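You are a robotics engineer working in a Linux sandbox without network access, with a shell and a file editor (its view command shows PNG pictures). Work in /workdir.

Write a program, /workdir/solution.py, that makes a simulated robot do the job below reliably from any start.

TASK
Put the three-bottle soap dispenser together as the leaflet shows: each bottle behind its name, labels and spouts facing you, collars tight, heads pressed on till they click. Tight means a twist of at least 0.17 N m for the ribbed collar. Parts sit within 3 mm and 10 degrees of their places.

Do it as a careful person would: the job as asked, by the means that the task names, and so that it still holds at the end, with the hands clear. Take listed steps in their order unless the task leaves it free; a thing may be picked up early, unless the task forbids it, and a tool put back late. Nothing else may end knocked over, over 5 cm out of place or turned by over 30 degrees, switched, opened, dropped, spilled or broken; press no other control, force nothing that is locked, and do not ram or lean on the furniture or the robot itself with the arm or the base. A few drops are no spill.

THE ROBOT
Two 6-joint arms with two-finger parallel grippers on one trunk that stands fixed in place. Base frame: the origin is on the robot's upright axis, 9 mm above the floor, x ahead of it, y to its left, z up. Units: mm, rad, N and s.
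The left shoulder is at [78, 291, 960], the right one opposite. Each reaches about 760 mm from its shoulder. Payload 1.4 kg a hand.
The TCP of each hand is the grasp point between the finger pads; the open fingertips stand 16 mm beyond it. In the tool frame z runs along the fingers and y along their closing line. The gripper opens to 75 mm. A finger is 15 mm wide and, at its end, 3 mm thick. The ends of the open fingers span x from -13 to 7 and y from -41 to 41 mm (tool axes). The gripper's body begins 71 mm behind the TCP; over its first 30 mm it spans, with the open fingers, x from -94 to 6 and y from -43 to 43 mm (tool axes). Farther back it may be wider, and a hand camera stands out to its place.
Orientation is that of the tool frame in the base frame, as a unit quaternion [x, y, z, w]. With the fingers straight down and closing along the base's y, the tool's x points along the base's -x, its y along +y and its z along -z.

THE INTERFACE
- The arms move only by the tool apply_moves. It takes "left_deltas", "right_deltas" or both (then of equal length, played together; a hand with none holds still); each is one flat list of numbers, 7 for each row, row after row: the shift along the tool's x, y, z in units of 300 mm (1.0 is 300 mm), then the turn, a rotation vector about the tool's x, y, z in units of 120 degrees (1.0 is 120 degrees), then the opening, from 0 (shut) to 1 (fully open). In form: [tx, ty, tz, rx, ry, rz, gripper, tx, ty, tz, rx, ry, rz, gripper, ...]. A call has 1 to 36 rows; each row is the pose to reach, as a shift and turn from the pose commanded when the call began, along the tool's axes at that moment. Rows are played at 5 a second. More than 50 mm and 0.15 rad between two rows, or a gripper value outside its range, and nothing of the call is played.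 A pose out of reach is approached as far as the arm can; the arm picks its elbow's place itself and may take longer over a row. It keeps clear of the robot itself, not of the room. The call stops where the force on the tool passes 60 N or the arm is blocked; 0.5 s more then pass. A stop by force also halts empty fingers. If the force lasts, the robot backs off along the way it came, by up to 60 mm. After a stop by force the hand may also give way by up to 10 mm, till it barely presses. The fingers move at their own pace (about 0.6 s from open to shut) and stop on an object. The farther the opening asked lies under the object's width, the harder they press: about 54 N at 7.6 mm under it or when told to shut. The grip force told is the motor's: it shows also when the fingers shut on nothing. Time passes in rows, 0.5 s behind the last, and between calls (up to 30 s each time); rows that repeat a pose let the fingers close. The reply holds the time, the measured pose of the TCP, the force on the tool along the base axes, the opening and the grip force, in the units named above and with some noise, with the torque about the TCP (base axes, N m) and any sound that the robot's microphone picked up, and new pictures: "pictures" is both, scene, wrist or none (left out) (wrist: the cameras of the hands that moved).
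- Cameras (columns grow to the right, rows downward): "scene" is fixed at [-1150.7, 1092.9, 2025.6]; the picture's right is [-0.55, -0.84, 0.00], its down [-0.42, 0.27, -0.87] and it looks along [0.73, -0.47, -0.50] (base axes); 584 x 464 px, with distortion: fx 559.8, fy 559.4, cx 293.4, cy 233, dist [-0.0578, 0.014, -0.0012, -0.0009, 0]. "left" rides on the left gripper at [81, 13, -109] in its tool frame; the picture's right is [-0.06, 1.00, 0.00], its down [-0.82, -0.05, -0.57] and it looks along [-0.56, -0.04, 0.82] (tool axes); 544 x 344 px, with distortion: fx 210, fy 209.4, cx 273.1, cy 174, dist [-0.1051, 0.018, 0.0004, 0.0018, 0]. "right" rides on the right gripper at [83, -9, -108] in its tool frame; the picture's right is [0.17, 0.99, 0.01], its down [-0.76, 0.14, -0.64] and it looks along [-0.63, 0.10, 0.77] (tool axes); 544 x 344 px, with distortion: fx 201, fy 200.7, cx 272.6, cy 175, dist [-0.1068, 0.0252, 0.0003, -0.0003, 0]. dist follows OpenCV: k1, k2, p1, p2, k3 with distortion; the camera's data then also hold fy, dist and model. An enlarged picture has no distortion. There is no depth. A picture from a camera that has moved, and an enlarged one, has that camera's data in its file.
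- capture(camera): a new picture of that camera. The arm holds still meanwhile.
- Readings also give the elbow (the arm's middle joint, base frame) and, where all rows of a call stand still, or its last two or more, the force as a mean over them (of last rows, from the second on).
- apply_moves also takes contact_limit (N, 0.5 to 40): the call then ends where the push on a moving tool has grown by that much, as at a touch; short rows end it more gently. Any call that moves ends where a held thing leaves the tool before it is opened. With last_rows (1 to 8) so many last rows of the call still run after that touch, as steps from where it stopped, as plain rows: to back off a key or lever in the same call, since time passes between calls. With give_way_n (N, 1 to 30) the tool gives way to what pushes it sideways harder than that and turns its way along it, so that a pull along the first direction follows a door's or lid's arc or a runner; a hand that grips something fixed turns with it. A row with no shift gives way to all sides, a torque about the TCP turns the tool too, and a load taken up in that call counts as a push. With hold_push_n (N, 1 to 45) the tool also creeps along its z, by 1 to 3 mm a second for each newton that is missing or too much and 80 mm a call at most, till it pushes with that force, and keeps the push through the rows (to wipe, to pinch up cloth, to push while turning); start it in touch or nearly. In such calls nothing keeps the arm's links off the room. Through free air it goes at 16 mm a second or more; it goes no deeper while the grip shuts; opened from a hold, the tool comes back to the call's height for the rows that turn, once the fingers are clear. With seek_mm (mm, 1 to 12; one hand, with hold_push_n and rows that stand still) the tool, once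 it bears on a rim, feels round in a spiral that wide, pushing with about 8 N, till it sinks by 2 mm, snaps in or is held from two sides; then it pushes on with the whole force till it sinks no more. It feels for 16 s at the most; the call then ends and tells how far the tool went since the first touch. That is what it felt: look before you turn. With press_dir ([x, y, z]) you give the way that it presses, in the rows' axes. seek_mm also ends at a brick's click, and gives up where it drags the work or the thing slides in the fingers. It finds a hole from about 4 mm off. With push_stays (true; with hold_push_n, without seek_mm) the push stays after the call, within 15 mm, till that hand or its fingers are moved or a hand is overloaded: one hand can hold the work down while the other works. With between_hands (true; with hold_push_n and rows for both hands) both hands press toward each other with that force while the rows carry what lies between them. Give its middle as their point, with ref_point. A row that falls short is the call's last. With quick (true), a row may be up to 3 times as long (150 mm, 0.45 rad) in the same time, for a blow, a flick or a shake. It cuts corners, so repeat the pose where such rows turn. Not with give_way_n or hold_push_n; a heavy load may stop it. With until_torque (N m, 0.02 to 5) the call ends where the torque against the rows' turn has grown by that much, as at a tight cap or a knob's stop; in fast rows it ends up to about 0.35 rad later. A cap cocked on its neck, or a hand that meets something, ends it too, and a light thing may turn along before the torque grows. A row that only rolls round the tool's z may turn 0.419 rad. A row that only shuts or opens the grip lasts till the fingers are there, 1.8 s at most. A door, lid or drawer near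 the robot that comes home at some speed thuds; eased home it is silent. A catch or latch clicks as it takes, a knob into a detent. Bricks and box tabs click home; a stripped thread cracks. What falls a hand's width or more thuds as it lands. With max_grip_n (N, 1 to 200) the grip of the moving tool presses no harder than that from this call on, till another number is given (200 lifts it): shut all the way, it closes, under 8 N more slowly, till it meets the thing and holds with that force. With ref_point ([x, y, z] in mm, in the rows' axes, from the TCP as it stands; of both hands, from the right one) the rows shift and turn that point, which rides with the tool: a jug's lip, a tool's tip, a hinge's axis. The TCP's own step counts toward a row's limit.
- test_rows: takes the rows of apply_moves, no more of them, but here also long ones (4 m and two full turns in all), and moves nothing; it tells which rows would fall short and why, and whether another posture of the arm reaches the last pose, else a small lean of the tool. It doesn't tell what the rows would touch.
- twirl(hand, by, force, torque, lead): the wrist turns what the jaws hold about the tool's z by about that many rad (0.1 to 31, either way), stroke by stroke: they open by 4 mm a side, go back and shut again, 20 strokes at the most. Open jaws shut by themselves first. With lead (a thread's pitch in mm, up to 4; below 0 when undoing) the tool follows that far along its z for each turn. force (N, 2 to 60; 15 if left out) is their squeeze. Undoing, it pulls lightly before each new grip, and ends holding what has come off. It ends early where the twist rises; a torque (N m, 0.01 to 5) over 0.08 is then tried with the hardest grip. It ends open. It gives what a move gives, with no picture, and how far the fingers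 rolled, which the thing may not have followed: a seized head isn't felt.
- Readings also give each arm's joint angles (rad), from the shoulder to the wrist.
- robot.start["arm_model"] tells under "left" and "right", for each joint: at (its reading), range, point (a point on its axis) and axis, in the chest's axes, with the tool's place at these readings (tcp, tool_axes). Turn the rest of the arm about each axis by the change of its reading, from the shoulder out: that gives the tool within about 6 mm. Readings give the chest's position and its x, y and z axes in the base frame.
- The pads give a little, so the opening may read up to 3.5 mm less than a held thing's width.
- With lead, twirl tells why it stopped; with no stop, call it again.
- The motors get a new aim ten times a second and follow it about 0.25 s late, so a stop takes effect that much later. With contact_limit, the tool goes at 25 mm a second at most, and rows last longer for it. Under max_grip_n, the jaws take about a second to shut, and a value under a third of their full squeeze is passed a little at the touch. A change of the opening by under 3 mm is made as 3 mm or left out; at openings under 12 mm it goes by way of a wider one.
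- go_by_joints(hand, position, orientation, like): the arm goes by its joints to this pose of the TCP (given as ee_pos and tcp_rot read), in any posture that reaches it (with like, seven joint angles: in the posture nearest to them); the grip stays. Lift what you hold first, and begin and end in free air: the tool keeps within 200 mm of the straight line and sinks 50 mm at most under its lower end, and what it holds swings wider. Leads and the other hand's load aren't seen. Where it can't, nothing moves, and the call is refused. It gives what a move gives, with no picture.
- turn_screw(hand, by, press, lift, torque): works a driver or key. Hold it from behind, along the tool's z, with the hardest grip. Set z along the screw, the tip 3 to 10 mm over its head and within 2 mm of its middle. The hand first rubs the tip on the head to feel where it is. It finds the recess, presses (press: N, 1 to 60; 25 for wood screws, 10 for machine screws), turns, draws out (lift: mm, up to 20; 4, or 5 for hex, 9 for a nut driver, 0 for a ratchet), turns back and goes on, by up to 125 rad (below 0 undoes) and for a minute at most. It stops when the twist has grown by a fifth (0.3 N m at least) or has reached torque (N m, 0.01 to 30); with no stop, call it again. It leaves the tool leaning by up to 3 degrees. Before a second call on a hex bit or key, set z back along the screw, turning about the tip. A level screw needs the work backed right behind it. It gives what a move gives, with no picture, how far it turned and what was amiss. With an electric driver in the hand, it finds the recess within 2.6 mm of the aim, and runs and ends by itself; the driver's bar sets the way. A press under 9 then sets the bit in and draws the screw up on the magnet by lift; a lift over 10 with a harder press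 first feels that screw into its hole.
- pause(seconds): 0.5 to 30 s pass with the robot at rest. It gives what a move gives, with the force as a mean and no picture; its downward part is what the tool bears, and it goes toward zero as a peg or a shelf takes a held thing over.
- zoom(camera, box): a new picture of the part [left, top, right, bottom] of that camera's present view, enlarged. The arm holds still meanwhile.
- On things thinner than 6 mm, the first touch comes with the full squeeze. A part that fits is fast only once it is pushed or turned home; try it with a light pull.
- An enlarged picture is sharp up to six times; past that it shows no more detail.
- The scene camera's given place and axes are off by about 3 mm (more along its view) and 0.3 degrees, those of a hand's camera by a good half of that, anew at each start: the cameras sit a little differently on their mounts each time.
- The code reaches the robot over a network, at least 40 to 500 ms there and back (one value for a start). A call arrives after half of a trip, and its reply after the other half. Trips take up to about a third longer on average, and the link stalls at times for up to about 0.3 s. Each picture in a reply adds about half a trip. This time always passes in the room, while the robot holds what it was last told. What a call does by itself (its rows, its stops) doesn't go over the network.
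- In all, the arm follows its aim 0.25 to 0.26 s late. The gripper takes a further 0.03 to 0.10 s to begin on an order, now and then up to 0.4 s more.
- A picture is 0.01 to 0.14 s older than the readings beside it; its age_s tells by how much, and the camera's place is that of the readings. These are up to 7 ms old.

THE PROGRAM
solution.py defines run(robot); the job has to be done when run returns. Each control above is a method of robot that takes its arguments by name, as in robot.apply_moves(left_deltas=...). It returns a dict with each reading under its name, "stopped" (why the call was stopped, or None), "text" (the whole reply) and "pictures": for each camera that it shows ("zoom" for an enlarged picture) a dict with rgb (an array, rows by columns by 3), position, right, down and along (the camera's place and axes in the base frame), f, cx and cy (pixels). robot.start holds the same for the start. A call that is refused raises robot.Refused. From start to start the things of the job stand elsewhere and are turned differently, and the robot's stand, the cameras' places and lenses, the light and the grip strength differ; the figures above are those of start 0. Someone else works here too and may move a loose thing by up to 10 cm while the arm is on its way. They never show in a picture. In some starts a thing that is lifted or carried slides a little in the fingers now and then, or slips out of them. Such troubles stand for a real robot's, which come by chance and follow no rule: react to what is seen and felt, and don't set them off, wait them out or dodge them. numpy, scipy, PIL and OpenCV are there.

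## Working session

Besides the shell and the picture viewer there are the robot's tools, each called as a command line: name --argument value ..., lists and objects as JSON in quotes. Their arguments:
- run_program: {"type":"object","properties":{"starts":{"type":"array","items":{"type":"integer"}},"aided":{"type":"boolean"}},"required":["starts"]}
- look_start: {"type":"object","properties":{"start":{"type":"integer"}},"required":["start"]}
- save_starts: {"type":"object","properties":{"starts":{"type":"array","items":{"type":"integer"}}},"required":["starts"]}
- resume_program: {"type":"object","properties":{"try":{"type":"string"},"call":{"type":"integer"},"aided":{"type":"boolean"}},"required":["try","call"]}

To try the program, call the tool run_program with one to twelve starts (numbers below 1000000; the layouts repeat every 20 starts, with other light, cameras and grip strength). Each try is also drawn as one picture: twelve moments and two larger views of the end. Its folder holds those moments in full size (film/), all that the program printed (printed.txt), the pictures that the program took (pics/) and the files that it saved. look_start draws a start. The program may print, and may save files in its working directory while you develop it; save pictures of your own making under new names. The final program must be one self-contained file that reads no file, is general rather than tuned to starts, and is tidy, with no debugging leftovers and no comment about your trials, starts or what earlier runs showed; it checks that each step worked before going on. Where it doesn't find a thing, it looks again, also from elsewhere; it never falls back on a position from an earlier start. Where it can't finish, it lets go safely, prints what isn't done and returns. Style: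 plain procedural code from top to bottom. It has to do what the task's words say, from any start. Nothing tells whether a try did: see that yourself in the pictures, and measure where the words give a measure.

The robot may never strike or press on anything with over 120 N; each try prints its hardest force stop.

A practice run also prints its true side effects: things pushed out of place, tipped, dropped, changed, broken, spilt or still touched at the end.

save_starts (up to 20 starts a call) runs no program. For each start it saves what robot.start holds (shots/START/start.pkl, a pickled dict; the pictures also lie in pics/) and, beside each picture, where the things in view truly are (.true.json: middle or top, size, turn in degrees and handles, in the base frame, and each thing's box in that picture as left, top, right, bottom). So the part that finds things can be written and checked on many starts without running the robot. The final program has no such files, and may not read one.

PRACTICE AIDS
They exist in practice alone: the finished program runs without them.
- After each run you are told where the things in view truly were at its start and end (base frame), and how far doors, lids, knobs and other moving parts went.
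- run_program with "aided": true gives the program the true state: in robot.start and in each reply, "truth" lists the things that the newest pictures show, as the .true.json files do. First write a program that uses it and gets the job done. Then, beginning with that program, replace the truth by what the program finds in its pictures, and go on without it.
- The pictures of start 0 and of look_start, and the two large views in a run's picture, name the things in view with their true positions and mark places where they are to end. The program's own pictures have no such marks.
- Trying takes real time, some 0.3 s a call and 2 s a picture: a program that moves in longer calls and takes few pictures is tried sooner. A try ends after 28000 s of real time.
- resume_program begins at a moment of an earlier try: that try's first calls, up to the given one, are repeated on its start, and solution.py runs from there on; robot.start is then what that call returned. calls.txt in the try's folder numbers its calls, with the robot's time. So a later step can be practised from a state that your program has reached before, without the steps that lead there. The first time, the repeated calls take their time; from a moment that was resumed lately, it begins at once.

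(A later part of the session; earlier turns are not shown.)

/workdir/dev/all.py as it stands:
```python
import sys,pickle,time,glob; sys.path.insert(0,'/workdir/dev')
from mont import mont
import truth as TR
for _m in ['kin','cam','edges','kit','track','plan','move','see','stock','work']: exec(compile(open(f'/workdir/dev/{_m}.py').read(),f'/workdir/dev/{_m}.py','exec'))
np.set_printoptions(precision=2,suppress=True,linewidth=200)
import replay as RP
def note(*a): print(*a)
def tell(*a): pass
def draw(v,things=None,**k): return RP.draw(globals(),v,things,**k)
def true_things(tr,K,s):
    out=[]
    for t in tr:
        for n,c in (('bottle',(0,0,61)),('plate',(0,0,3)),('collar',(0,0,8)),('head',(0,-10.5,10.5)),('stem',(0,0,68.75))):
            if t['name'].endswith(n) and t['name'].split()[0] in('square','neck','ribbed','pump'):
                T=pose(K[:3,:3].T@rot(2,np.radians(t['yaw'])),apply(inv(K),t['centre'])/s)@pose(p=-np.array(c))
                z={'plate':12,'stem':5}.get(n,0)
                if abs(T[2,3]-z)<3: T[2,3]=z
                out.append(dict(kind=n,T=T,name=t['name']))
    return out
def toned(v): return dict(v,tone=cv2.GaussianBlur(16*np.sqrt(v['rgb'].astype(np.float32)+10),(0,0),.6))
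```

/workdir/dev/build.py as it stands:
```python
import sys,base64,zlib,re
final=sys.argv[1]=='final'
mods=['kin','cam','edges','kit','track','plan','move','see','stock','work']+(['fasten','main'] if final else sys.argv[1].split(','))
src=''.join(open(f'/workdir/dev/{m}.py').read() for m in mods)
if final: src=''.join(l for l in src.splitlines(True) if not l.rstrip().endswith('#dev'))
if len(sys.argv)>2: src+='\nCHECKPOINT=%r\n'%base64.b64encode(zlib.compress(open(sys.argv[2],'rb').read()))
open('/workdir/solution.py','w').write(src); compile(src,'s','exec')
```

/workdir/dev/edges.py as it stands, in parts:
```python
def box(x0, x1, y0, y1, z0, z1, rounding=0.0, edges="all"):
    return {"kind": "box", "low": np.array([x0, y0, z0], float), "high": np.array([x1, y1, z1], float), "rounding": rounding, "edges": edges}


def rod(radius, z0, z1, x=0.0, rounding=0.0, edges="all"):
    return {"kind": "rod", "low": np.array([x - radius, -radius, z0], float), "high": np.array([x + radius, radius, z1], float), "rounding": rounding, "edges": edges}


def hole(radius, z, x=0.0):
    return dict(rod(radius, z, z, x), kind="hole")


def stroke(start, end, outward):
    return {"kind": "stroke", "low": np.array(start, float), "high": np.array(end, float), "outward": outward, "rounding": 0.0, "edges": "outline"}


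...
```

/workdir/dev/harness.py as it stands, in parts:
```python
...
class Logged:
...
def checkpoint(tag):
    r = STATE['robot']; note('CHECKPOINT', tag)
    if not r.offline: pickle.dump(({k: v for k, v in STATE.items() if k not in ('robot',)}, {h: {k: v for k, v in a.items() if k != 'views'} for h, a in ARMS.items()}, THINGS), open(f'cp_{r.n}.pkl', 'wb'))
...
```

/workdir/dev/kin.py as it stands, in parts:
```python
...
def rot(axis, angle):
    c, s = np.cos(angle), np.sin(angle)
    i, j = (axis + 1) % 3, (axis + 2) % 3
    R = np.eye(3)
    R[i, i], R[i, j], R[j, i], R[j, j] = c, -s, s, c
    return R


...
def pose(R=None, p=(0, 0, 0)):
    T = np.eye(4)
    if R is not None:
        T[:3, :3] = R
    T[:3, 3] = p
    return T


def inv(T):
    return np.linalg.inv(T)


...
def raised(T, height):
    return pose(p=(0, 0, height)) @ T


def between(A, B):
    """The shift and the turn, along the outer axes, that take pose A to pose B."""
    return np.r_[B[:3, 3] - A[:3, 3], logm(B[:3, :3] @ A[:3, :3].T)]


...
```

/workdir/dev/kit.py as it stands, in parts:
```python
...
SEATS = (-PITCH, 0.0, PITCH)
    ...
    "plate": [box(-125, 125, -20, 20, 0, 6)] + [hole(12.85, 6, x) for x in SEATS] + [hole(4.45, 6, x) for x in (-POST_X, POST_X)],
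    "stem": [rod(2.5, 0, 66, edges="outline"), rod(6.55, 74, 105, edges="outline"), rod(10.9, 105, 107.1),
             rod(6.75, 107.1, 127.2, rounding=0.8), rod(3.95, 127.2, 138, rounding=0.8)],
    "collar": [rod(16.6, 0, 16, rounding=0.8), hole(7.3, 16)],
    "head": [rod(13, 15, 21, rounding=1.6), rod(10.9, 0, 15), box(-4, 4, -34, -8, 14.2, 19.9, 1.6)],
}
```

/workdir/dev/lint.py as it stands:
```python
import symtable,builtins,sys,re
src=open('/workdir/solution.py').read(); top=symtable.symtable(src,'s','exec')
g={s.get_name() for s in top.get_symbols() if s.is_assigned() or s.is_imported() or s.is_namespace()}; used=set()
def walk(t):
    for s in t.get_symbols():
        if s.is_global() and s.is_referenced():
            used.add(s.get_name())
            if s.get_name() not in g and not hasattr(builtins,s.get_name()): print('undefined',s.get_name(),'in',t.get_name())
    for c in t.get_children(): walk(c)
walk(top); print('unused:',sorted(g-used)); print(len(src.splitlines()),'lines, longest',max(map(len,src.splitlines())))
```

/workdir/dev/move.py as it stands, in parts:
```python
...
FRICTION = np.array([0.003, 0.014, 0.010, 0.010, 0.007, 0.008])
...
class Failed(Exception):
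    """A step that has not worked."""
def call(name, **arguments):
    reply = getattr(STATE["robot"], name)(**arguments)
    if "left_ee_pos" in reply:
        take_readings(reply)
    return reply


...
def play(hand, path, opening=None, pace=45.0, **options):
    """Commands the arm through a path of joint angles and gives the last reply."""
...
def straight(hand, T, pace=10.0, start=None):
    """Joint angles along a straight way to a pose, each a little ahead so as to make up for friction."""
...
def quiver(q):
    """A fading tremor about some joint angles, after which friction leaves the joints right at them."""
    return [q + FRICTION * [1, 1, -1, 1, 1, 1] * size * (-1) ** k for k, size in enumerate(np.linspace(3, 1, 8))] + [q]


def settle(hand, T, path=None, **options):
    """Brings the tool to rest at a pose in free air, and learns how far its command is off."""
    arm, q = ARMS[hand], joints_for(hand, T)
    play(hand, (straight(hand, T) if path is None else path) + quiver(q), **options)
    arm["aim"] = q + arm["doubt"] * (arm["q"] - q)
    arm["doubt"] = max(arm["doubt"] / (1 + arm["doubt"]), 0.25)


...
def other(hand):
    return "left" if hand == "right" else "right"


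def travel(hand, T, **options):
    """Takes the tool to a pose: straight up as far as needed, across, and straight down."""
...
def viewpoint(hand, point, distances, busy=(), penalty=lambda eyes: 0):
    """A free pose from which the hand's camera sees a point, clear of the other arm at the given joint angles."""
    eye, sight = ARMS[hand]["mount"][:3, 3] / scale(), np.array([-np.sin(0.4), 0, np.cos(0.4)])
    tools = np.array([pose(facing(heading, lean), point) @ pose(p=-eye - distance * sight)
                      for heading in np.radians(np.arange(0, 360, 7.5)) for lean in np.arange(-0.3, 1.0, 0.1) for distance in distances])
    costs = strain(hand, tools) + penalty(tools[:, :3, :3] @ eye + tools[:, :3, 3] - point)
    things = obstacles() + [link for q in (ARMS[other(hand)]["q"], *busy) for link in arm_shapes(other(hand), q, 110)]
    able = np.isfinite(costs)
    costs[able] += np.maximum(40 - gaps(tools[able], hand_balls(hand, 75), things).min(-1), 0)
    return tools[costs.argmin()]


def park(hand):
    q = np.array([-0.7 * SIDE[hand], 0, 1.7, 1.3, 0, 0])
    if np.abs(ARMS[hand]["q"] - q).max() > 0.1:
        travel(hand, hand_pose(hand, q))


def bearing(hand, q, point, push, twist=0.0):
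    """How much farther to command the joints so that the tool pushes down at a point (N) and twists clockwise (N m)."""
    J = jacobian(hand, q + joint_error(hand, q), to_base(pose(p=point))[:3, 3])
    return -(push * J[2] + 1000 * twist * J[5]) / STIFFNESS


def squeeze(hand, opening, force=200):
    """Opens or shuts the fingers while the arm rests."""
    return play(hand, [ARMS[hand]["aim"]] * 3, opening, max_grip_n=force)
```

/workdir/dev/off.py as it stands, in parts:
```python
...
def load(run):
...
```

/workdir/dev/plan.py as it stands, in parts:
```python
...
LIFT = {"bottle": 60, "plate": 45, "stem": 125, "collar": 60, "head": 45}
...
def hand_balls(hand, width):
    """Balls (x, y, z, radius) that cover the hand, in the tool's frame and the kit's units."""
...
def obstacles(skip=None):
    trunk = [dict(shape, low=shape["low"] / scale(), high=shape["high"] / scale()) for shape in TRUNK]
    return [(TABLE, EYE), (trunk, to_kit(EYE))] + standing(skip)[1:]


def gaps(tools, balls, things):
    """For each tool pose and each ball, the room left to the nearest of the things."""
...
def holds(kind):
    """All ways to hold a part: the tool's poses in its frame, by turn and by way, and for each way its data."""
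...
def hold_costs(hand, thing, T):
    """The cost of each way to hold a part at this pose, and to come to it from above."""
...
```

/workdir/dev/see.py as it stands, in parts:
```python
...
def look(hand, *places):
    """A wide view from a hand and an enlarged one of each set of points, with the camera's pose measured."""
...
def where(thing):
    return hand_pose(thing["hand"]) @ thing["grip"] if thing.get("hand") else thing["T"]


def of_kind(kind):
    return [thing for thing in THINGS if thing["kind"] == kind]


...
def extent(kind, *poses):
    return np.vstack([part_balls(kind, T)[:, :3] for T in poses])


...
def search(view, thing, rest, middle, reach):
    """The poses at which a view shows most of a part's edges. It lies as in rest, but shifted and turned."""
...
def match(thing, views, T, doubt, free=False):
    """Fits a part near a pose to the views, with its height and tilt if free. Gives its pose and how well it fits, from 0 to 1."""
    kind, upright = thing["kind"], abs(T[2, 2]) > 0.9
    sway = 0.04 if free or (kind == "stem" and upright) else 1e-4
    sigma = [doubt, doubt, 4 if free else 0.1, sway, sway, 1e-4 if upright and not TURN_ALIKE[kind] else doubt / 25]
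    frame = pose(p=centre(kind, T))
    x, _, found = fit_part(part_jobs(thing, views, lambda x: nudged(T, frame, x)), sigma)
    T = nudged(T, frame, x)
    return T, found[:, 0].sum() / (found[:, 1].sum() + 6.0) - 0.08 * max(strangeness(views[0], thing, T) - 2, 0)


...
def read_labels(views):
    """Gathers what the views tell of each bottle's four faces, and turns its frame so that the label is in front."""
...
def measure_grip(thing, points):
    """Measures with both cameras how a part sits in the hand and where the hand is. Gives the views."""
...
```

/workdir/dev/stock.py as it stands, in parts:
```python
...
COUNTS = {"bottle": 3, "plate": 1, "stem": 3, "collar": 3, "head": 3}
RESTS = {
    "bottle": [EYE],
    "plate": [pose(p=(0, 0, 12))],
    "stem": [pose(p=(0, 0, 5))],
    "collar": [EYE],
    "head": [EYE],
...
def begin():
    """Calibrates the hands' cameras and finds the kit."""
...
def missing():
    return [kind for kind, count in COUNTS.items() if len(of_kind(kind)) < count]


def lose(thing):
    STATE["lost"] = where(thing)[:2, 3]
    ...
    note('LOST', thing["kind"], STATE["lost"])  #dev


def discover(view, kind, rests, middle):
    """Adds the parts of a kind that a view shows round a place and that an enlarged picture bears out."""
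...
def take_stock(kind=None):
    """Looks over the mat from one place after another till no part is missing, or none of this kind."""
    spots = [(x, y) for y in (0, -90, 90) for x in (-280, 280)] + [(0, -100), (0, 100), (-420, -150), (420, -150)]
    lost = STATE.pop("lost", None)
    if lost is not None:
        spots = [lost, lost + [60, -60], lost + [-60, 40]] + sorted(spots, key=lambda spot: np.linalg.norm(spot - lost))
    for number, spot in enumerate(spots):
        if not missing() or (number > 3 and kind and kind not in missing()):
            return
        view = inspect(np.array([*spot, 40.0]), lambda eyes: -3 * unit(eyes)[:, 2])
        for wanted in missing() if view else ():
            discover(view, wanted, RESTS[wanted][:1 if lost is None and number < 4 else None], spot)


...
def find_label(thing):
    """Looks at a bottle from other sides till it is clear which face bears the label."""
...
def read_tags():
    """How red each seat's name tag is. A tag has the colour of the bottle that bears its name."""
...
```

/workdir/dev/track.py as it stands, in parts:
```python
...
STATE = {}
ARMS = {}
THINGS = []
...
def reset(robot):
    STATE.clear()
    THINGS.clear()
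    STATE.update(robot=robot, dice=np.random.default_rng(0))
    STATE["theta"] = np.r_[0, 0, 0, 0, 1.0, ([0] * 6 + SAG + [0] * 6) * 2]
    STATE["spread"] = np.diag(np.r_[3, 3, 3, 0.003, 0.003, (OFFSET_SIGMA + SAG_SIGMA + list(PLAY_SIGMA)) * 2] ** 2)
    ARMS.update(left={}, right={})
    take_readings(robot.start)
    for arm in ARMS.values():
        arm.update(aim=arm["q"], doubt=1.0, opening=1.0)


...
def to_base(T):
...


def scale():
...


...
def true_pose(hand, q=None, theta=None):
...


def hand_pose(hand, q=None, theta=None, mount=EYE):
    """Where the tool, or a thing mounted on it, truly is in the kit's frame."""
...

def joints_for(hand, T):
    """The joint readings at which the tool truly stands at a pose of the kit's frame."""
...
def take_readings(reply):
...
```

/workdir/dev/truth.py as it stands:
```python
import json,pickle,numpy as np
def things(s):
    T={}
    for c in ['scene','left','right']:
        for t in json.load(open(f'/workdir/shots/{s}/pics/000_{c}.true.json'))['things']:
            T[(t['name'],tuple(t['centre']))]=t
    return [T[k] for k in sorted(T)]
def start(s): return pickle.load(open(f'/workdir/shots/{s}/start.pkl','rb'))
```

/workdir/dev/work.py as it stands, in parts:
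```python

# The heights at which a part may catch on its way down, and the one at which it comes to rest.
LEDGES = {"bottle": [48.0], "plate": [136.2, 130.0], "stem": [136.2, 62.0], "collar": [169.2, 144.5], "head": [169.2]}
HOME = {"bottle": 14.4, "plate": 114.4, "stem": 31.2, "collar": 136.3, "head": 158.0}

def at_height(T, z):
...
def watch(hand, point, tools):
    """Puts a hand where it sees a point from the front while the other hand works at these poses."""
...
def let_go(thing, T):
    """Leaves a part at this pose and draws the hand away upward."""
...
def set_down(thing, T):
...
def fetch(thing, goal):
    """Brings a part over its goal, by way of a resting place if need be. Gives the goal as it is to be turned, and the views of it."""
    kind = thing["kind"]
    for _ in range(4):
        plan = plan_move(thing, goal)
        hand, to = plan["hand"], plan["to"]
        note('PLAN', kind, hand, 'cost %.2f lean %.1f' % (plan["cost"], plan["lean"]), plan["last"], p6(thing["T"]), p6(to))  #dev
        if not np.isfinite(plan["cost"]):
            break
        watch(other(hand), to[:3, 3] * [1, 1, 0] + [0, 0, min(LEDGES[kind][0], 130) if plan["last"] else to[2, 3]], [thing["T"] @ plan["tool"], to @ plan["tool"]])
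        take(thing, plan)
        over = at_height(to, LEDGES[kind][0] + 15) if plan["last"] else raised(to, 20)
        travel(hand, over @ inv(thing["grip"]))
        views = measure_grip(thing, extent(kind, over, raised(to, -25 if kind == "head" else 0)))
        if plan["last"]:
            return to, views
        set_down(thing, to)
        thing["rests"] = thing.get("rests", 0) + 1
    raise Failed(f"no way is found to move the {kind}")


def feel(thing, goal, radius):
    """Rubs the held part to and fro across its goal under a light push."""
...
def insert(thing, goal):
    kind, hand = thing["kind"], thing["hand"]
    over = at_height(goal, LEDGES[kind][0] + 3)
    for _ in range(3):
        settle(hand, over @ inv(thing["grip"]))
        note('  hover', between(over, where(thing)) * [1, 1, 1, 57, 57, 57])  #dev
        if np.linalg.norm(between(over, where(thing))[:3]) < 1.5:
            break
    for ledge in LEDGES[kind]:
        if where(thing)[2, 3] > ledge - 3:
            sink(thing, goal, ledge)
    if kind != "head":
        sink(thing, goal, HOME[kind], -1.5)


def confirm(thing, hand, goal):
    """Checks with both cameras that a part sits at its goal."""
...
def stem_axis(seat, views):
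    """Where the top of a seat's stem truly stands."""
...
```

View /workdir/tmp/a.png

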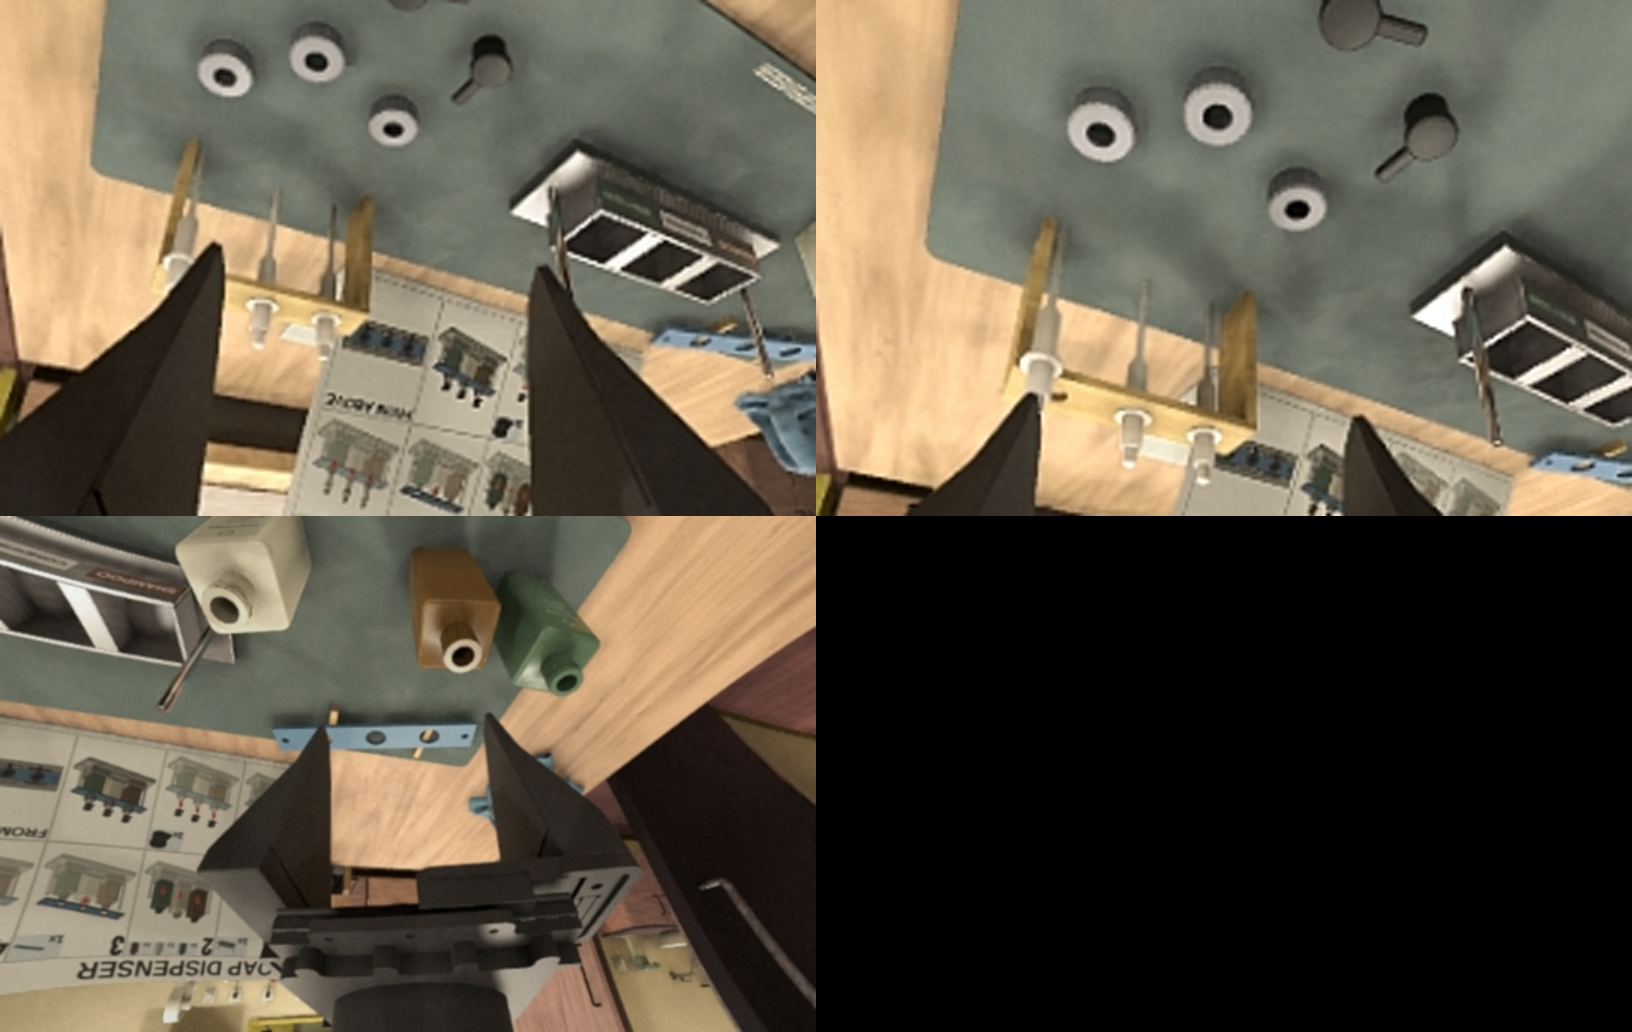

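```bash
cd /workdir && cat > dev/ed.py <<'E'
def sub(f,a,b,n=1):
    p=f'/workdir/dev/{f}.py'; s=open(p).read(); assert s.count(a)>=1,(f,a); assert n==0 or s.count(a)==n,(f,a,s.count(a)); open(p,'w').write(s.replace(a,b))
def func(f,name,new):
    import re
    p=f'/workdir/dev/{f}.py'; s=open(p).read(); i=s.index(f'\ndef {name}(')+1; m=re.search(r'\n\n\n(?=\S)',s[i:]); j=i+m.start()+1 if m else len(s)
    open(p,'w').write(s[:i]+new.strip('\n')+'\n'+s[j:] if new.strip() else s[:i-2]+s[j:])
E
python3 - <<'E'
import sys; sys.path.insert(0,'/workdir/dev')
from ed import *
sub('kit','''    "stem": [rod(2.5, 0, 66, edges="outline"), rod(6.55, 74, 105, edges="outline"), rod(10.9, 105, 107.1),
             rod(6.75, 107.1, 127.2, rounding=0.8), rod(3.95, 127.2, 138, rounding=0.8)],
    "collar": [rod(16.6, 0, 16, rounding=0.8), hole(7.3, 16)],
    "head": [rod(13, 15, 21, rounding=1.6), rod(10.9, 0, 15), box(-4, 4, -34, -8, 14.2, 19.9, 1.6)],''','''    "stem": [rod(2.5, 0, 66, edges="outline"), rod(6.5, 74, 105.2, edges="outline"), rod(10.95, 105.2, 107.2),
             rod(6.8, 107.2, 127.2, rounding=0.8), rod(3.95, 127.2, 138, rounding=0.8)],
    "collar": [rod(16.55, 0, 16.2, rounding=0.8), hole(7.3, 16.2)],
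    "head": [rod(12.9, 15, 21, rounding=1.7), rod(10.9, 0, 15), box(-3.95, 3.95, -33.9, -8, 14.1, 20, 1.7)],''')
sub('see','''    sway = 0.04 if free or (kind == "stem" and upright) else 1e-4
    sigma = [doubt, doubt, 4 if free else 0.1,''','''    sway = 0.04 if free or (kind == "stem" and upright) else 0.002
    sigma = [doubt, doubt, 4 if free else 0.7,''')
sub('move','np.array([-np.sin(0.4), 0, np.cos(0.4)])','np.array([-np.sin(0.3), 0, np.cos(0.3)])')
sub('stock','''    "stem": [pose(p=(0, 0, 5))],''','''    "stem": [pose(p=(0, 0, 5))] + [pose(rot(2, a) @ rot(0, 0.1), (0, 0, 109)) @ pose(p=(0, 0, -105)) for a in np.arange(6) * np.pi / 3],''')
sub('stock','''    spots = [(x, y) for y in (0, -90, 90) for x in (-280, 280)] + [(0, -100), (0, 100), (-420, -150), (420, -150)]''','''    spots = [(-280, 0), (290, -70), (290, 150), (-280, 130), (-280, -110), (380, 60), (200, 60), (0, -100), (0, 100), (-420, 0), (420, -150)]''')
sub('stock','''            discover(view, wanted, RESTS[wanted][:1 if lost is None and number < 4 else None], spot)''','''            discover(view, wanted, RESTS[wanted][:1 if lost is None and number < 4 else None], spot)''')
sub('move','''    if "left_ee_pos" in reply:
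        take_readings(reply)
''','''    if "left_ee_pos" in reply:
        take_readings(reply)
    STATE["clicks"] += any(sound in reply["text"].partition("heard")[2] for sound in ("snap", "click"))
''')
sub('track','robot=robot, dice','robot=robot, clicks=0, dice')
sub('work','''# The heights at which a part may catch on its way down, and the one at which it comes to rest.
LEDGES = {"bottle": [48.0], "plate": [136.2, 130.0], "stem": [136.2, 62.0], "collar": [169.2, 144.5], "head": [169.2]}
HOME = {"bottle": 14.4, "plate": 114.4, "stem": 31.2, "collar": 136.3, "head": 158.0}''','''# The height at which a part meets the dispenser, those at which it may catch on its way down, and the one at which it rests.
ENTRY = {"bottle": 48.0, "plate": 136.2, "stem": 136.2, "collar": 169.2, "head": 169.2}
LEDGES = {"bottle": [48.0], "plate": [136.2, 130.0], "stem": [62.0], "collar": [144.5], "head": [169.6]}
HOME = {"bottle": 14.4, "plate": 114.4, "stem": 31.2, "collar": 136.3, "head": 158.0}''')
sub('work','LEDGES[kind][0]','ENTRY[kind]',3)
func('work','sink','''
def sink(thing, goal, ledge, passed):
    """Lowers the held part to a height and pushes it lightly past another. Where it catches, it feels about or comes down anew."""
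    hand = thing["hand"]
    for attempt in range(10):
        aim = at_height(pose(p=(*STATE["dice"].normal(0, 0.1 * attempt, 2), 0)) @ goal, ledge - 1.5)
        if attempt:
            settle(hand, at_height(aim, max(where(thing)[2, 3], ledge) + 3) @ inv(thing["grip"]))
            note('  hover', between(goal, where(thing)) * [1, 1, 1, 57, 57, 57])  #dev
        path = straight(hand, aim @ inv(thing["grip"]), max(1.5, (where(thing)[2, 3] - ledge) / 12))
        push = bearing(hand, path[-1], aim[:3, 3], 2.5)
        play(hand, path + [path[-1] + push * part for part in (0.3, 0.6, 1)])
        note('  down', ledge, between(at_height(goal, ledge), where(thing)) * [1, 1, 1, 57, 57, 57], ARMS[hand]["force"])  #dev
        if where(thing)[2, 3] > passed:
            feel(thing, aim, 1.5 + attempt % 3)
            note('  felt', ledge, between(at_height(goal, ledge), where(thing)) * [1, 1, 1, 57, 57, 57], ARMS[hand]["force"])  #dev
        if where(thing)[2, 3] <= passed and np.linalg.norm(between(goal, where(thing))[:2]) < 6:
            return
        if attempt % 3 == 1:
            settle(hand, at_height(goal, max(where(thing)[2, 3], ledge) + 3) @ inv(thing["grip"]))
            measure_grip(thing, extent(thing["kind"], where(thing), goal))
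    raise Failed(f"the {thing['kind']} doesn't go home")
''')
sub('work','''            sink(thing, goal, ledge)
    if kind != "head":
        sink(thing, goal, HOME[kind], -1.5)''','''            sink(thing, goal, ledge, ledge - 2.5)
    if kind != "head":
        sink(thing, goal, HOME[kind], HOME[kind] + 1.5)''')
E
cat > dev/fasten.py <<'E'


# A collar's height when it is screwed home, its thread's pitch, and the twist asked of the arm, of which friction takes up to a third.
TIGHT_Z, LEAD, TWIST = 125.7, 3.0, 0.42


def plan_twist(thing):
    """The hand and the hold with which a collar is best screwed down, and the angle of one stroke."""
    tools, _ = holds("collar")
    plans = []
    for hand in ARMS:
        costs = worst = hold_costs(hand, thing, at_height(thing["T"], TIGHT_Z))
        for span in range(1, 23):
            worst = np.maximum(worst, np.roll(costs, -span, 0))
            plans.append((worst.min() + 60 / span, hand, tools[np.unravel_index(worst.argmin(), worst.shape)], span * 2 * np.pi / len(tools)))
    cost, *plan = min(plans, key=lambda entry: entry[0])
    note('TWIST PLAN', cost, plan[0], 'lean', np.arccos(-plan[1][2, 2]), np.degrees(plan[2]))  #dev
    if not np.isfinite(cost):
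        raise Failed("no way is found to turn the collar")
    return plan


def swing(hand, T, tool, start, end, push):
    """Joint angles that take a hold round the axis of a part at T, from one angle to another."""
    angles = np.linspace(start, end, int(abs(end - start) / 0.12) + 2)
    path = joints_for(hand, np.array([T @ pose(rot(2, angle)) @ tool for angle in angles]))
    return [q + FRICTION * np.tanh(step / 0.002) + bearing(hand, q, T[:3, 3], push) for q, step in zip(path[1:], np.diff(path, axis=0))]


def wrench(hand, point):
    """Grips a collar hard and twists it. Tells whether it stands the full twist without turning."""
    squeeze(hand, 0)
    still = 0
    for _ in range(12):
        before, q = hand_pose(hand), ARMS[hand]["q"]
        reply = play(hand, [q + bearing(hand, q, point, 3, TWIST)] * 3)
        twist = -(reply[hand + "_ft_torque"] + np.cross(true_pose(hand)[:3, 3] - to_base(pose(p=point))[:3, 3], ARMS[hand]["force"]) / 1000)[2]
        note('  wrench', between(before, hand_pose(hand)) * [1, 1, 1, 1e3, 1e3, 1e3], 'twist %.2f' % twist, ARMS[hand]["width"], (ARMS[hand]["aim"] - ARMS[hand]["q"]) * 1000)  #dev
        still = still + 1 if between(before, hand_pose(hand))[5] > -0.01 and abs(twist) > 0.25 else 0
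        if still == 2:
            return True
    return False


def tighten(thing):
    """Screws a collar down in strokes with a light grip, which slips once the collar is seated, and then twists it tight."""
    hand, tool, span = plan_twist(thing)
    top = pose(rot(2, span)) @ tool
    watch(other(hand), thing["T"][:3, 3], [thing["T"] @ pose(rot(2, part * span)) @ tool for part in (0, 1, 0.5)])
    travel(hand, raised(thing["T"] @ top, 45), opening=48)
    grip, seated, path = 12, False, []
    for stroke_number in range(int(36 / span) + 3):
        if stroke_number % 2 == 0 or seated:
            T, quality = match(thing, look(hand, extent("collar", thing["T"])), thing["T"], 1.0, free=True)
            note('  collar', T[:3, 3], 'expected', thing["T"][:3, 3], 'quality %.2f' % quality); tell(thing, T)  #dev
            if quality > 0.4 and np.linalg.norm(T[:2, 3] - [thing["seat"], 0]) < 5:
                thing["T"] = pose(thing["T"][:3, :3], T[:3, 3])
        if np.linalg.norm(between(hand_pose(hand), thing["T"] @ top)[:3]) > 1.8:
            settle(hand, thing["T"] @ top)
        if seated:
            if wrench(hand, thing["T"][:3, 3]):
                break
            grip += 4
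            play(hand, [ARMS[hand]["q"]] * 2)
            squeeze(hand, 42)
        squeeze(hand, 0, grip)
        angle, seated = span, False
        while angle > 0.01 and not seated:
            step = angle if thing["T"][2, 3] > TIGHT_Z + 3.5 else span / 3
            play(hand, swing(hand, thing["T"], tool, angle, angle - step, 2.5))
            angle -= step
            thing["T"] = at_height(thing["T"], max(thing["T"][2, 3] - LEAD * step / (2 * np.pi), TIGHT_Z))
            thing["turned"] = thing.get("turned", 0) + step
            drift = between(thing["T"], hand_pose(hand) @ inv(tool))
            seated = np.linalg.norm(drift[:2]) > 4 and thing["T"][2, 3] < TIGHT_Z + 2.5
            note('  stroke %.2f' % (thing["turned"] / 6.283), drift[:3], ARMS[hand]["width"], STATE["robot"].last[hand + "_finger_force"], STATE["robot"].last[hand + "_ft_torque"], (ARMS[hand]["aim"] - ARMS[hand]["q"])[4:] * 1000)  #dev
        seated |= thing["turned"] > 2 * np.pi * (HOME["collar"] + 0.3 - TIGHT_Z) / LEAD
        play(hand, [ARMS[hand]["q"]])
        squeeze(hand, 48)
        settle(hand, thing["T"] @ top, swing(hand, thing["T"], tool, angle, span, 0))
    else:
        raise Failed("the collar doesn't get tight")
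    thing.update(hand=hand, width=34)
    let_go(thing, thing["T"])
    confirm(thing, hand, at_height(thing["T"], TIGHT_Z))


def press(thing, goal):
    """Sets the held head on its stem and presses it, harder each time, till it clicks."""
    hand, clicks = thing["hand"], STATE["clicks"]
    insert(thing, goal)
    for force in (6, 10, 15, 21, 28, 36, 44, 52):
        if STATE["clicks"] == clicks and (where(thing)[2, 3] > ENTRY["head"] - 2 or np.linalg.norm(between(goal, where(thing))[:2]) > 4):
            play(hand, straight(hand, raised(hand_pose(hand), ENTRY["head"] + 5 - where(thing)[2, 3])))
            insert(thing, goal)
        if STATE["clicks"] == clicks:
            here = at_height(goal, where(thing)[2, 3])
            q = joints_for(hand, here @ inv(thing["grip"]))
            push = bearing(hand, q, here[:3, 3], 1.0)
            try:
                play(hand, [q + push * force / 2] + quiver(q + push * force)[4:] + [q + push * force / 2] + quiver(q + push)[4:])
            except Failed:
                pass
            note('  press', force, between(goal, where(thing)) * [1, 1, 1, 57, 57, 57], ARMS[hand]["width"])  #dev
    if STATE["clicks"] == clicks:
        raise Failed("the head doesn't click")
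E
cat > dev/main.py <<'E'


def choose(kind, seat):
    """The part for a seat: of the bottles the one with its tag's colour, else the loose one that has given least trouble."""
    if kind == "bottle":
        if kind in missing():
            raise Failed("a bottle isn't found")
        if "tags" not in STATE:
            STATE["tags"] = read_tags()
        rank = (STATE["tags"] < STATE["tags"][SEATS.index(seat)]).sum()
        return sorted(of_kind(kind), key=lambda thing: thing["tint"][1])[rank]
    loose = [thing for thing in of_kind(kind) if "seat" not in thing]
    if not loose:
        raise Failed(f"a {kind} isn't found")
    return min(loose, key=lambda thing: (np.linalg.norm(thing["T"][:2, 3] - [seat, 0]) > 30, thing.get("tries", 0), -thing["T"][0, 3]))


def mount(kind, seat):
    """Puts one part in its place and fastens it."""
    thing = next((thing for thing in of_kind(kind) if thing.get("seat") == seat), None)
    if thing is None:
        take_stock(kind)
        thing = choose(kind, seat)
        thing["tries"] = thing.get("tries", 0) + 1
        if kind == "bottle":
            find_label(thing)
        goal, views = fetch(thing, pose(p=(seat, 0, HOME[kind])))
        hand = thing["hand"]
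        if kind in ("collar", "head"):
            goal[:2, 3] = stem_axis(seat, views)
        if kind == "bottle":
            read_labels(views[1::2])
            note('  signs', thing["signs"])  #dev
            if where(thing)[0, 0] < 0.7:
                raise Failed("the bottle's label isn't in front")
        (press if kind == "head" else insert)(thing, goal)
        let_go(thing, goal)
        confirm(thing, hand, goal)
        thing["seat"] = seat
    if kind == "collar":
        tighten(thing)
    thing["done"] = True


def free_hands():
    """Puts back what a hand still holds, and lifts empty hands off the work."""
    for attempt in range(3):
        try:
            for thing in [thing for thing in THINGS if thing.get("hand")]:
                hand, over = thing["hand"], raised(thing["T"], 0.9 * LIFT[thing["kind"]])
                squeeze(hand, 0)
                if ARMS[hand]["width"] < 3:
                    lose(thing)
                    continue
                travel(hand, over @ inv(thing["grip"]))
                if attempt == 0:
                    measure_grip(thing, extent(thing["kind"], over))
                    settle(hand, over @ inv(thing["grip"]))
                set_down(thing, thing["T"])
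            for hand, arm in ARMS.items():
                if gaps(hand_pose(hand), hand_balls(hand, arm["width"]), obstacles()).min() < 20:
                    play(hand, [arm["q"]])
                    squeeze(hand, arm["width"] / scale() + (14 if arm["opening"] == 0 else 0))
                    play(hand, straight(hand, raised(hand_pose(hand), 45)))
            return
        except Failed as trouble:
            print("While freeing the hands:", trouble)


def run(robot):
    robot = Logged(robot)  #dev
    reset(robot)
    steps = [(kind, seat) for kind in COUNTS for seat in ((0.0,) if kind == "plate" else SEATS[::-1])]
    failures = dict.fromkeys(steps, 0)

    def undone():
        return [(kind, seat) for kind, seat in steps if not any(thing.get("done") and thing["seat"] == seat for thing in of_kind(kind))]

    def name(step):
        return f"{('left', 'middle', 'right')[SEATS.index(step[1])]} {step[0]}"

    try:
        begin()
        while undone() and failures[undone()[0]] < 6:
            step = undone()[0]
            checkpoint('STEP ' + name(step))  #dev
            try:
                mount(*step)
            except Failed as trouble:
                print(f"Trouble with the {name(step)}: {trouble}")
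                note('TROUBLE', trouble)  #dev
                failures[step] += 1
                if sum(failures.values()) > 6: return  #dev
                free_hands()
        for hand in ARMS:
            park(hand)
    except Failed as trouble:
        print("Stopped:", trouble)
    print("Not done: " + ", ".join(map(name, undone())) if undone() else "The dispenser is put together.")
    note('END', undone())  #dev
E
sed -i 's/    grip, seated, path = 12, False, \[\]/    grip, seated = 12, False/' dev/fasten.py
python3 dev/build.py fasten,harness,main && python3 dev/lint.py
cat > tmp/t3.py <<'E'
exec(open('/workdir/dev/all.py').read()); exec(open('/workdir/dev/fasten.py').read())
S=pickle.load(open('/workdir/tmp/starts.pkl','rb')); print(type(S), list(S.items())[0] if isinstance(S,dict) else S[0])
E
python3 tmp/t3.py | cut -c1-300 | head -20
```

```text
undefined CHECKPOINT in restore
unused: ['restore', 'run']
1612 lines, longest 236
<class 'dict'> (0, ([{'position': array([-1150.7,  1092.9,  2025.6]), 'right': array([-0.55, -0.84,  0.  ]), 'down': array([-0.42,  0.27, -0.87]), 'along': array([ 0.73, -0.47, -0.5 ]), 'f': 559.8, 'cx': 293.4, 'cy': 233.0, 'fy': 559.4, 'dist': array([-0.06,  0.01, -0.  , -0.  ,  0.  ]), 'model': 'r
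        [ 82,  58,  46],
        [ 82,  56,  44],
        ...,
        [  0,   0,   0],
        [  0,   0,   0],
        [  0,   0,   0]],

       [[101,  71,  56],
        [105,  75,  60],
        [118,  88,  72],
        ...,
        [ 62,  52,  41],
        [ 62,  52,  41],
        [ 61,  51,  40]],

       [[217, 181, 163],
        [212, 177, 158],
        [205, 170, 151],
        ...,
```

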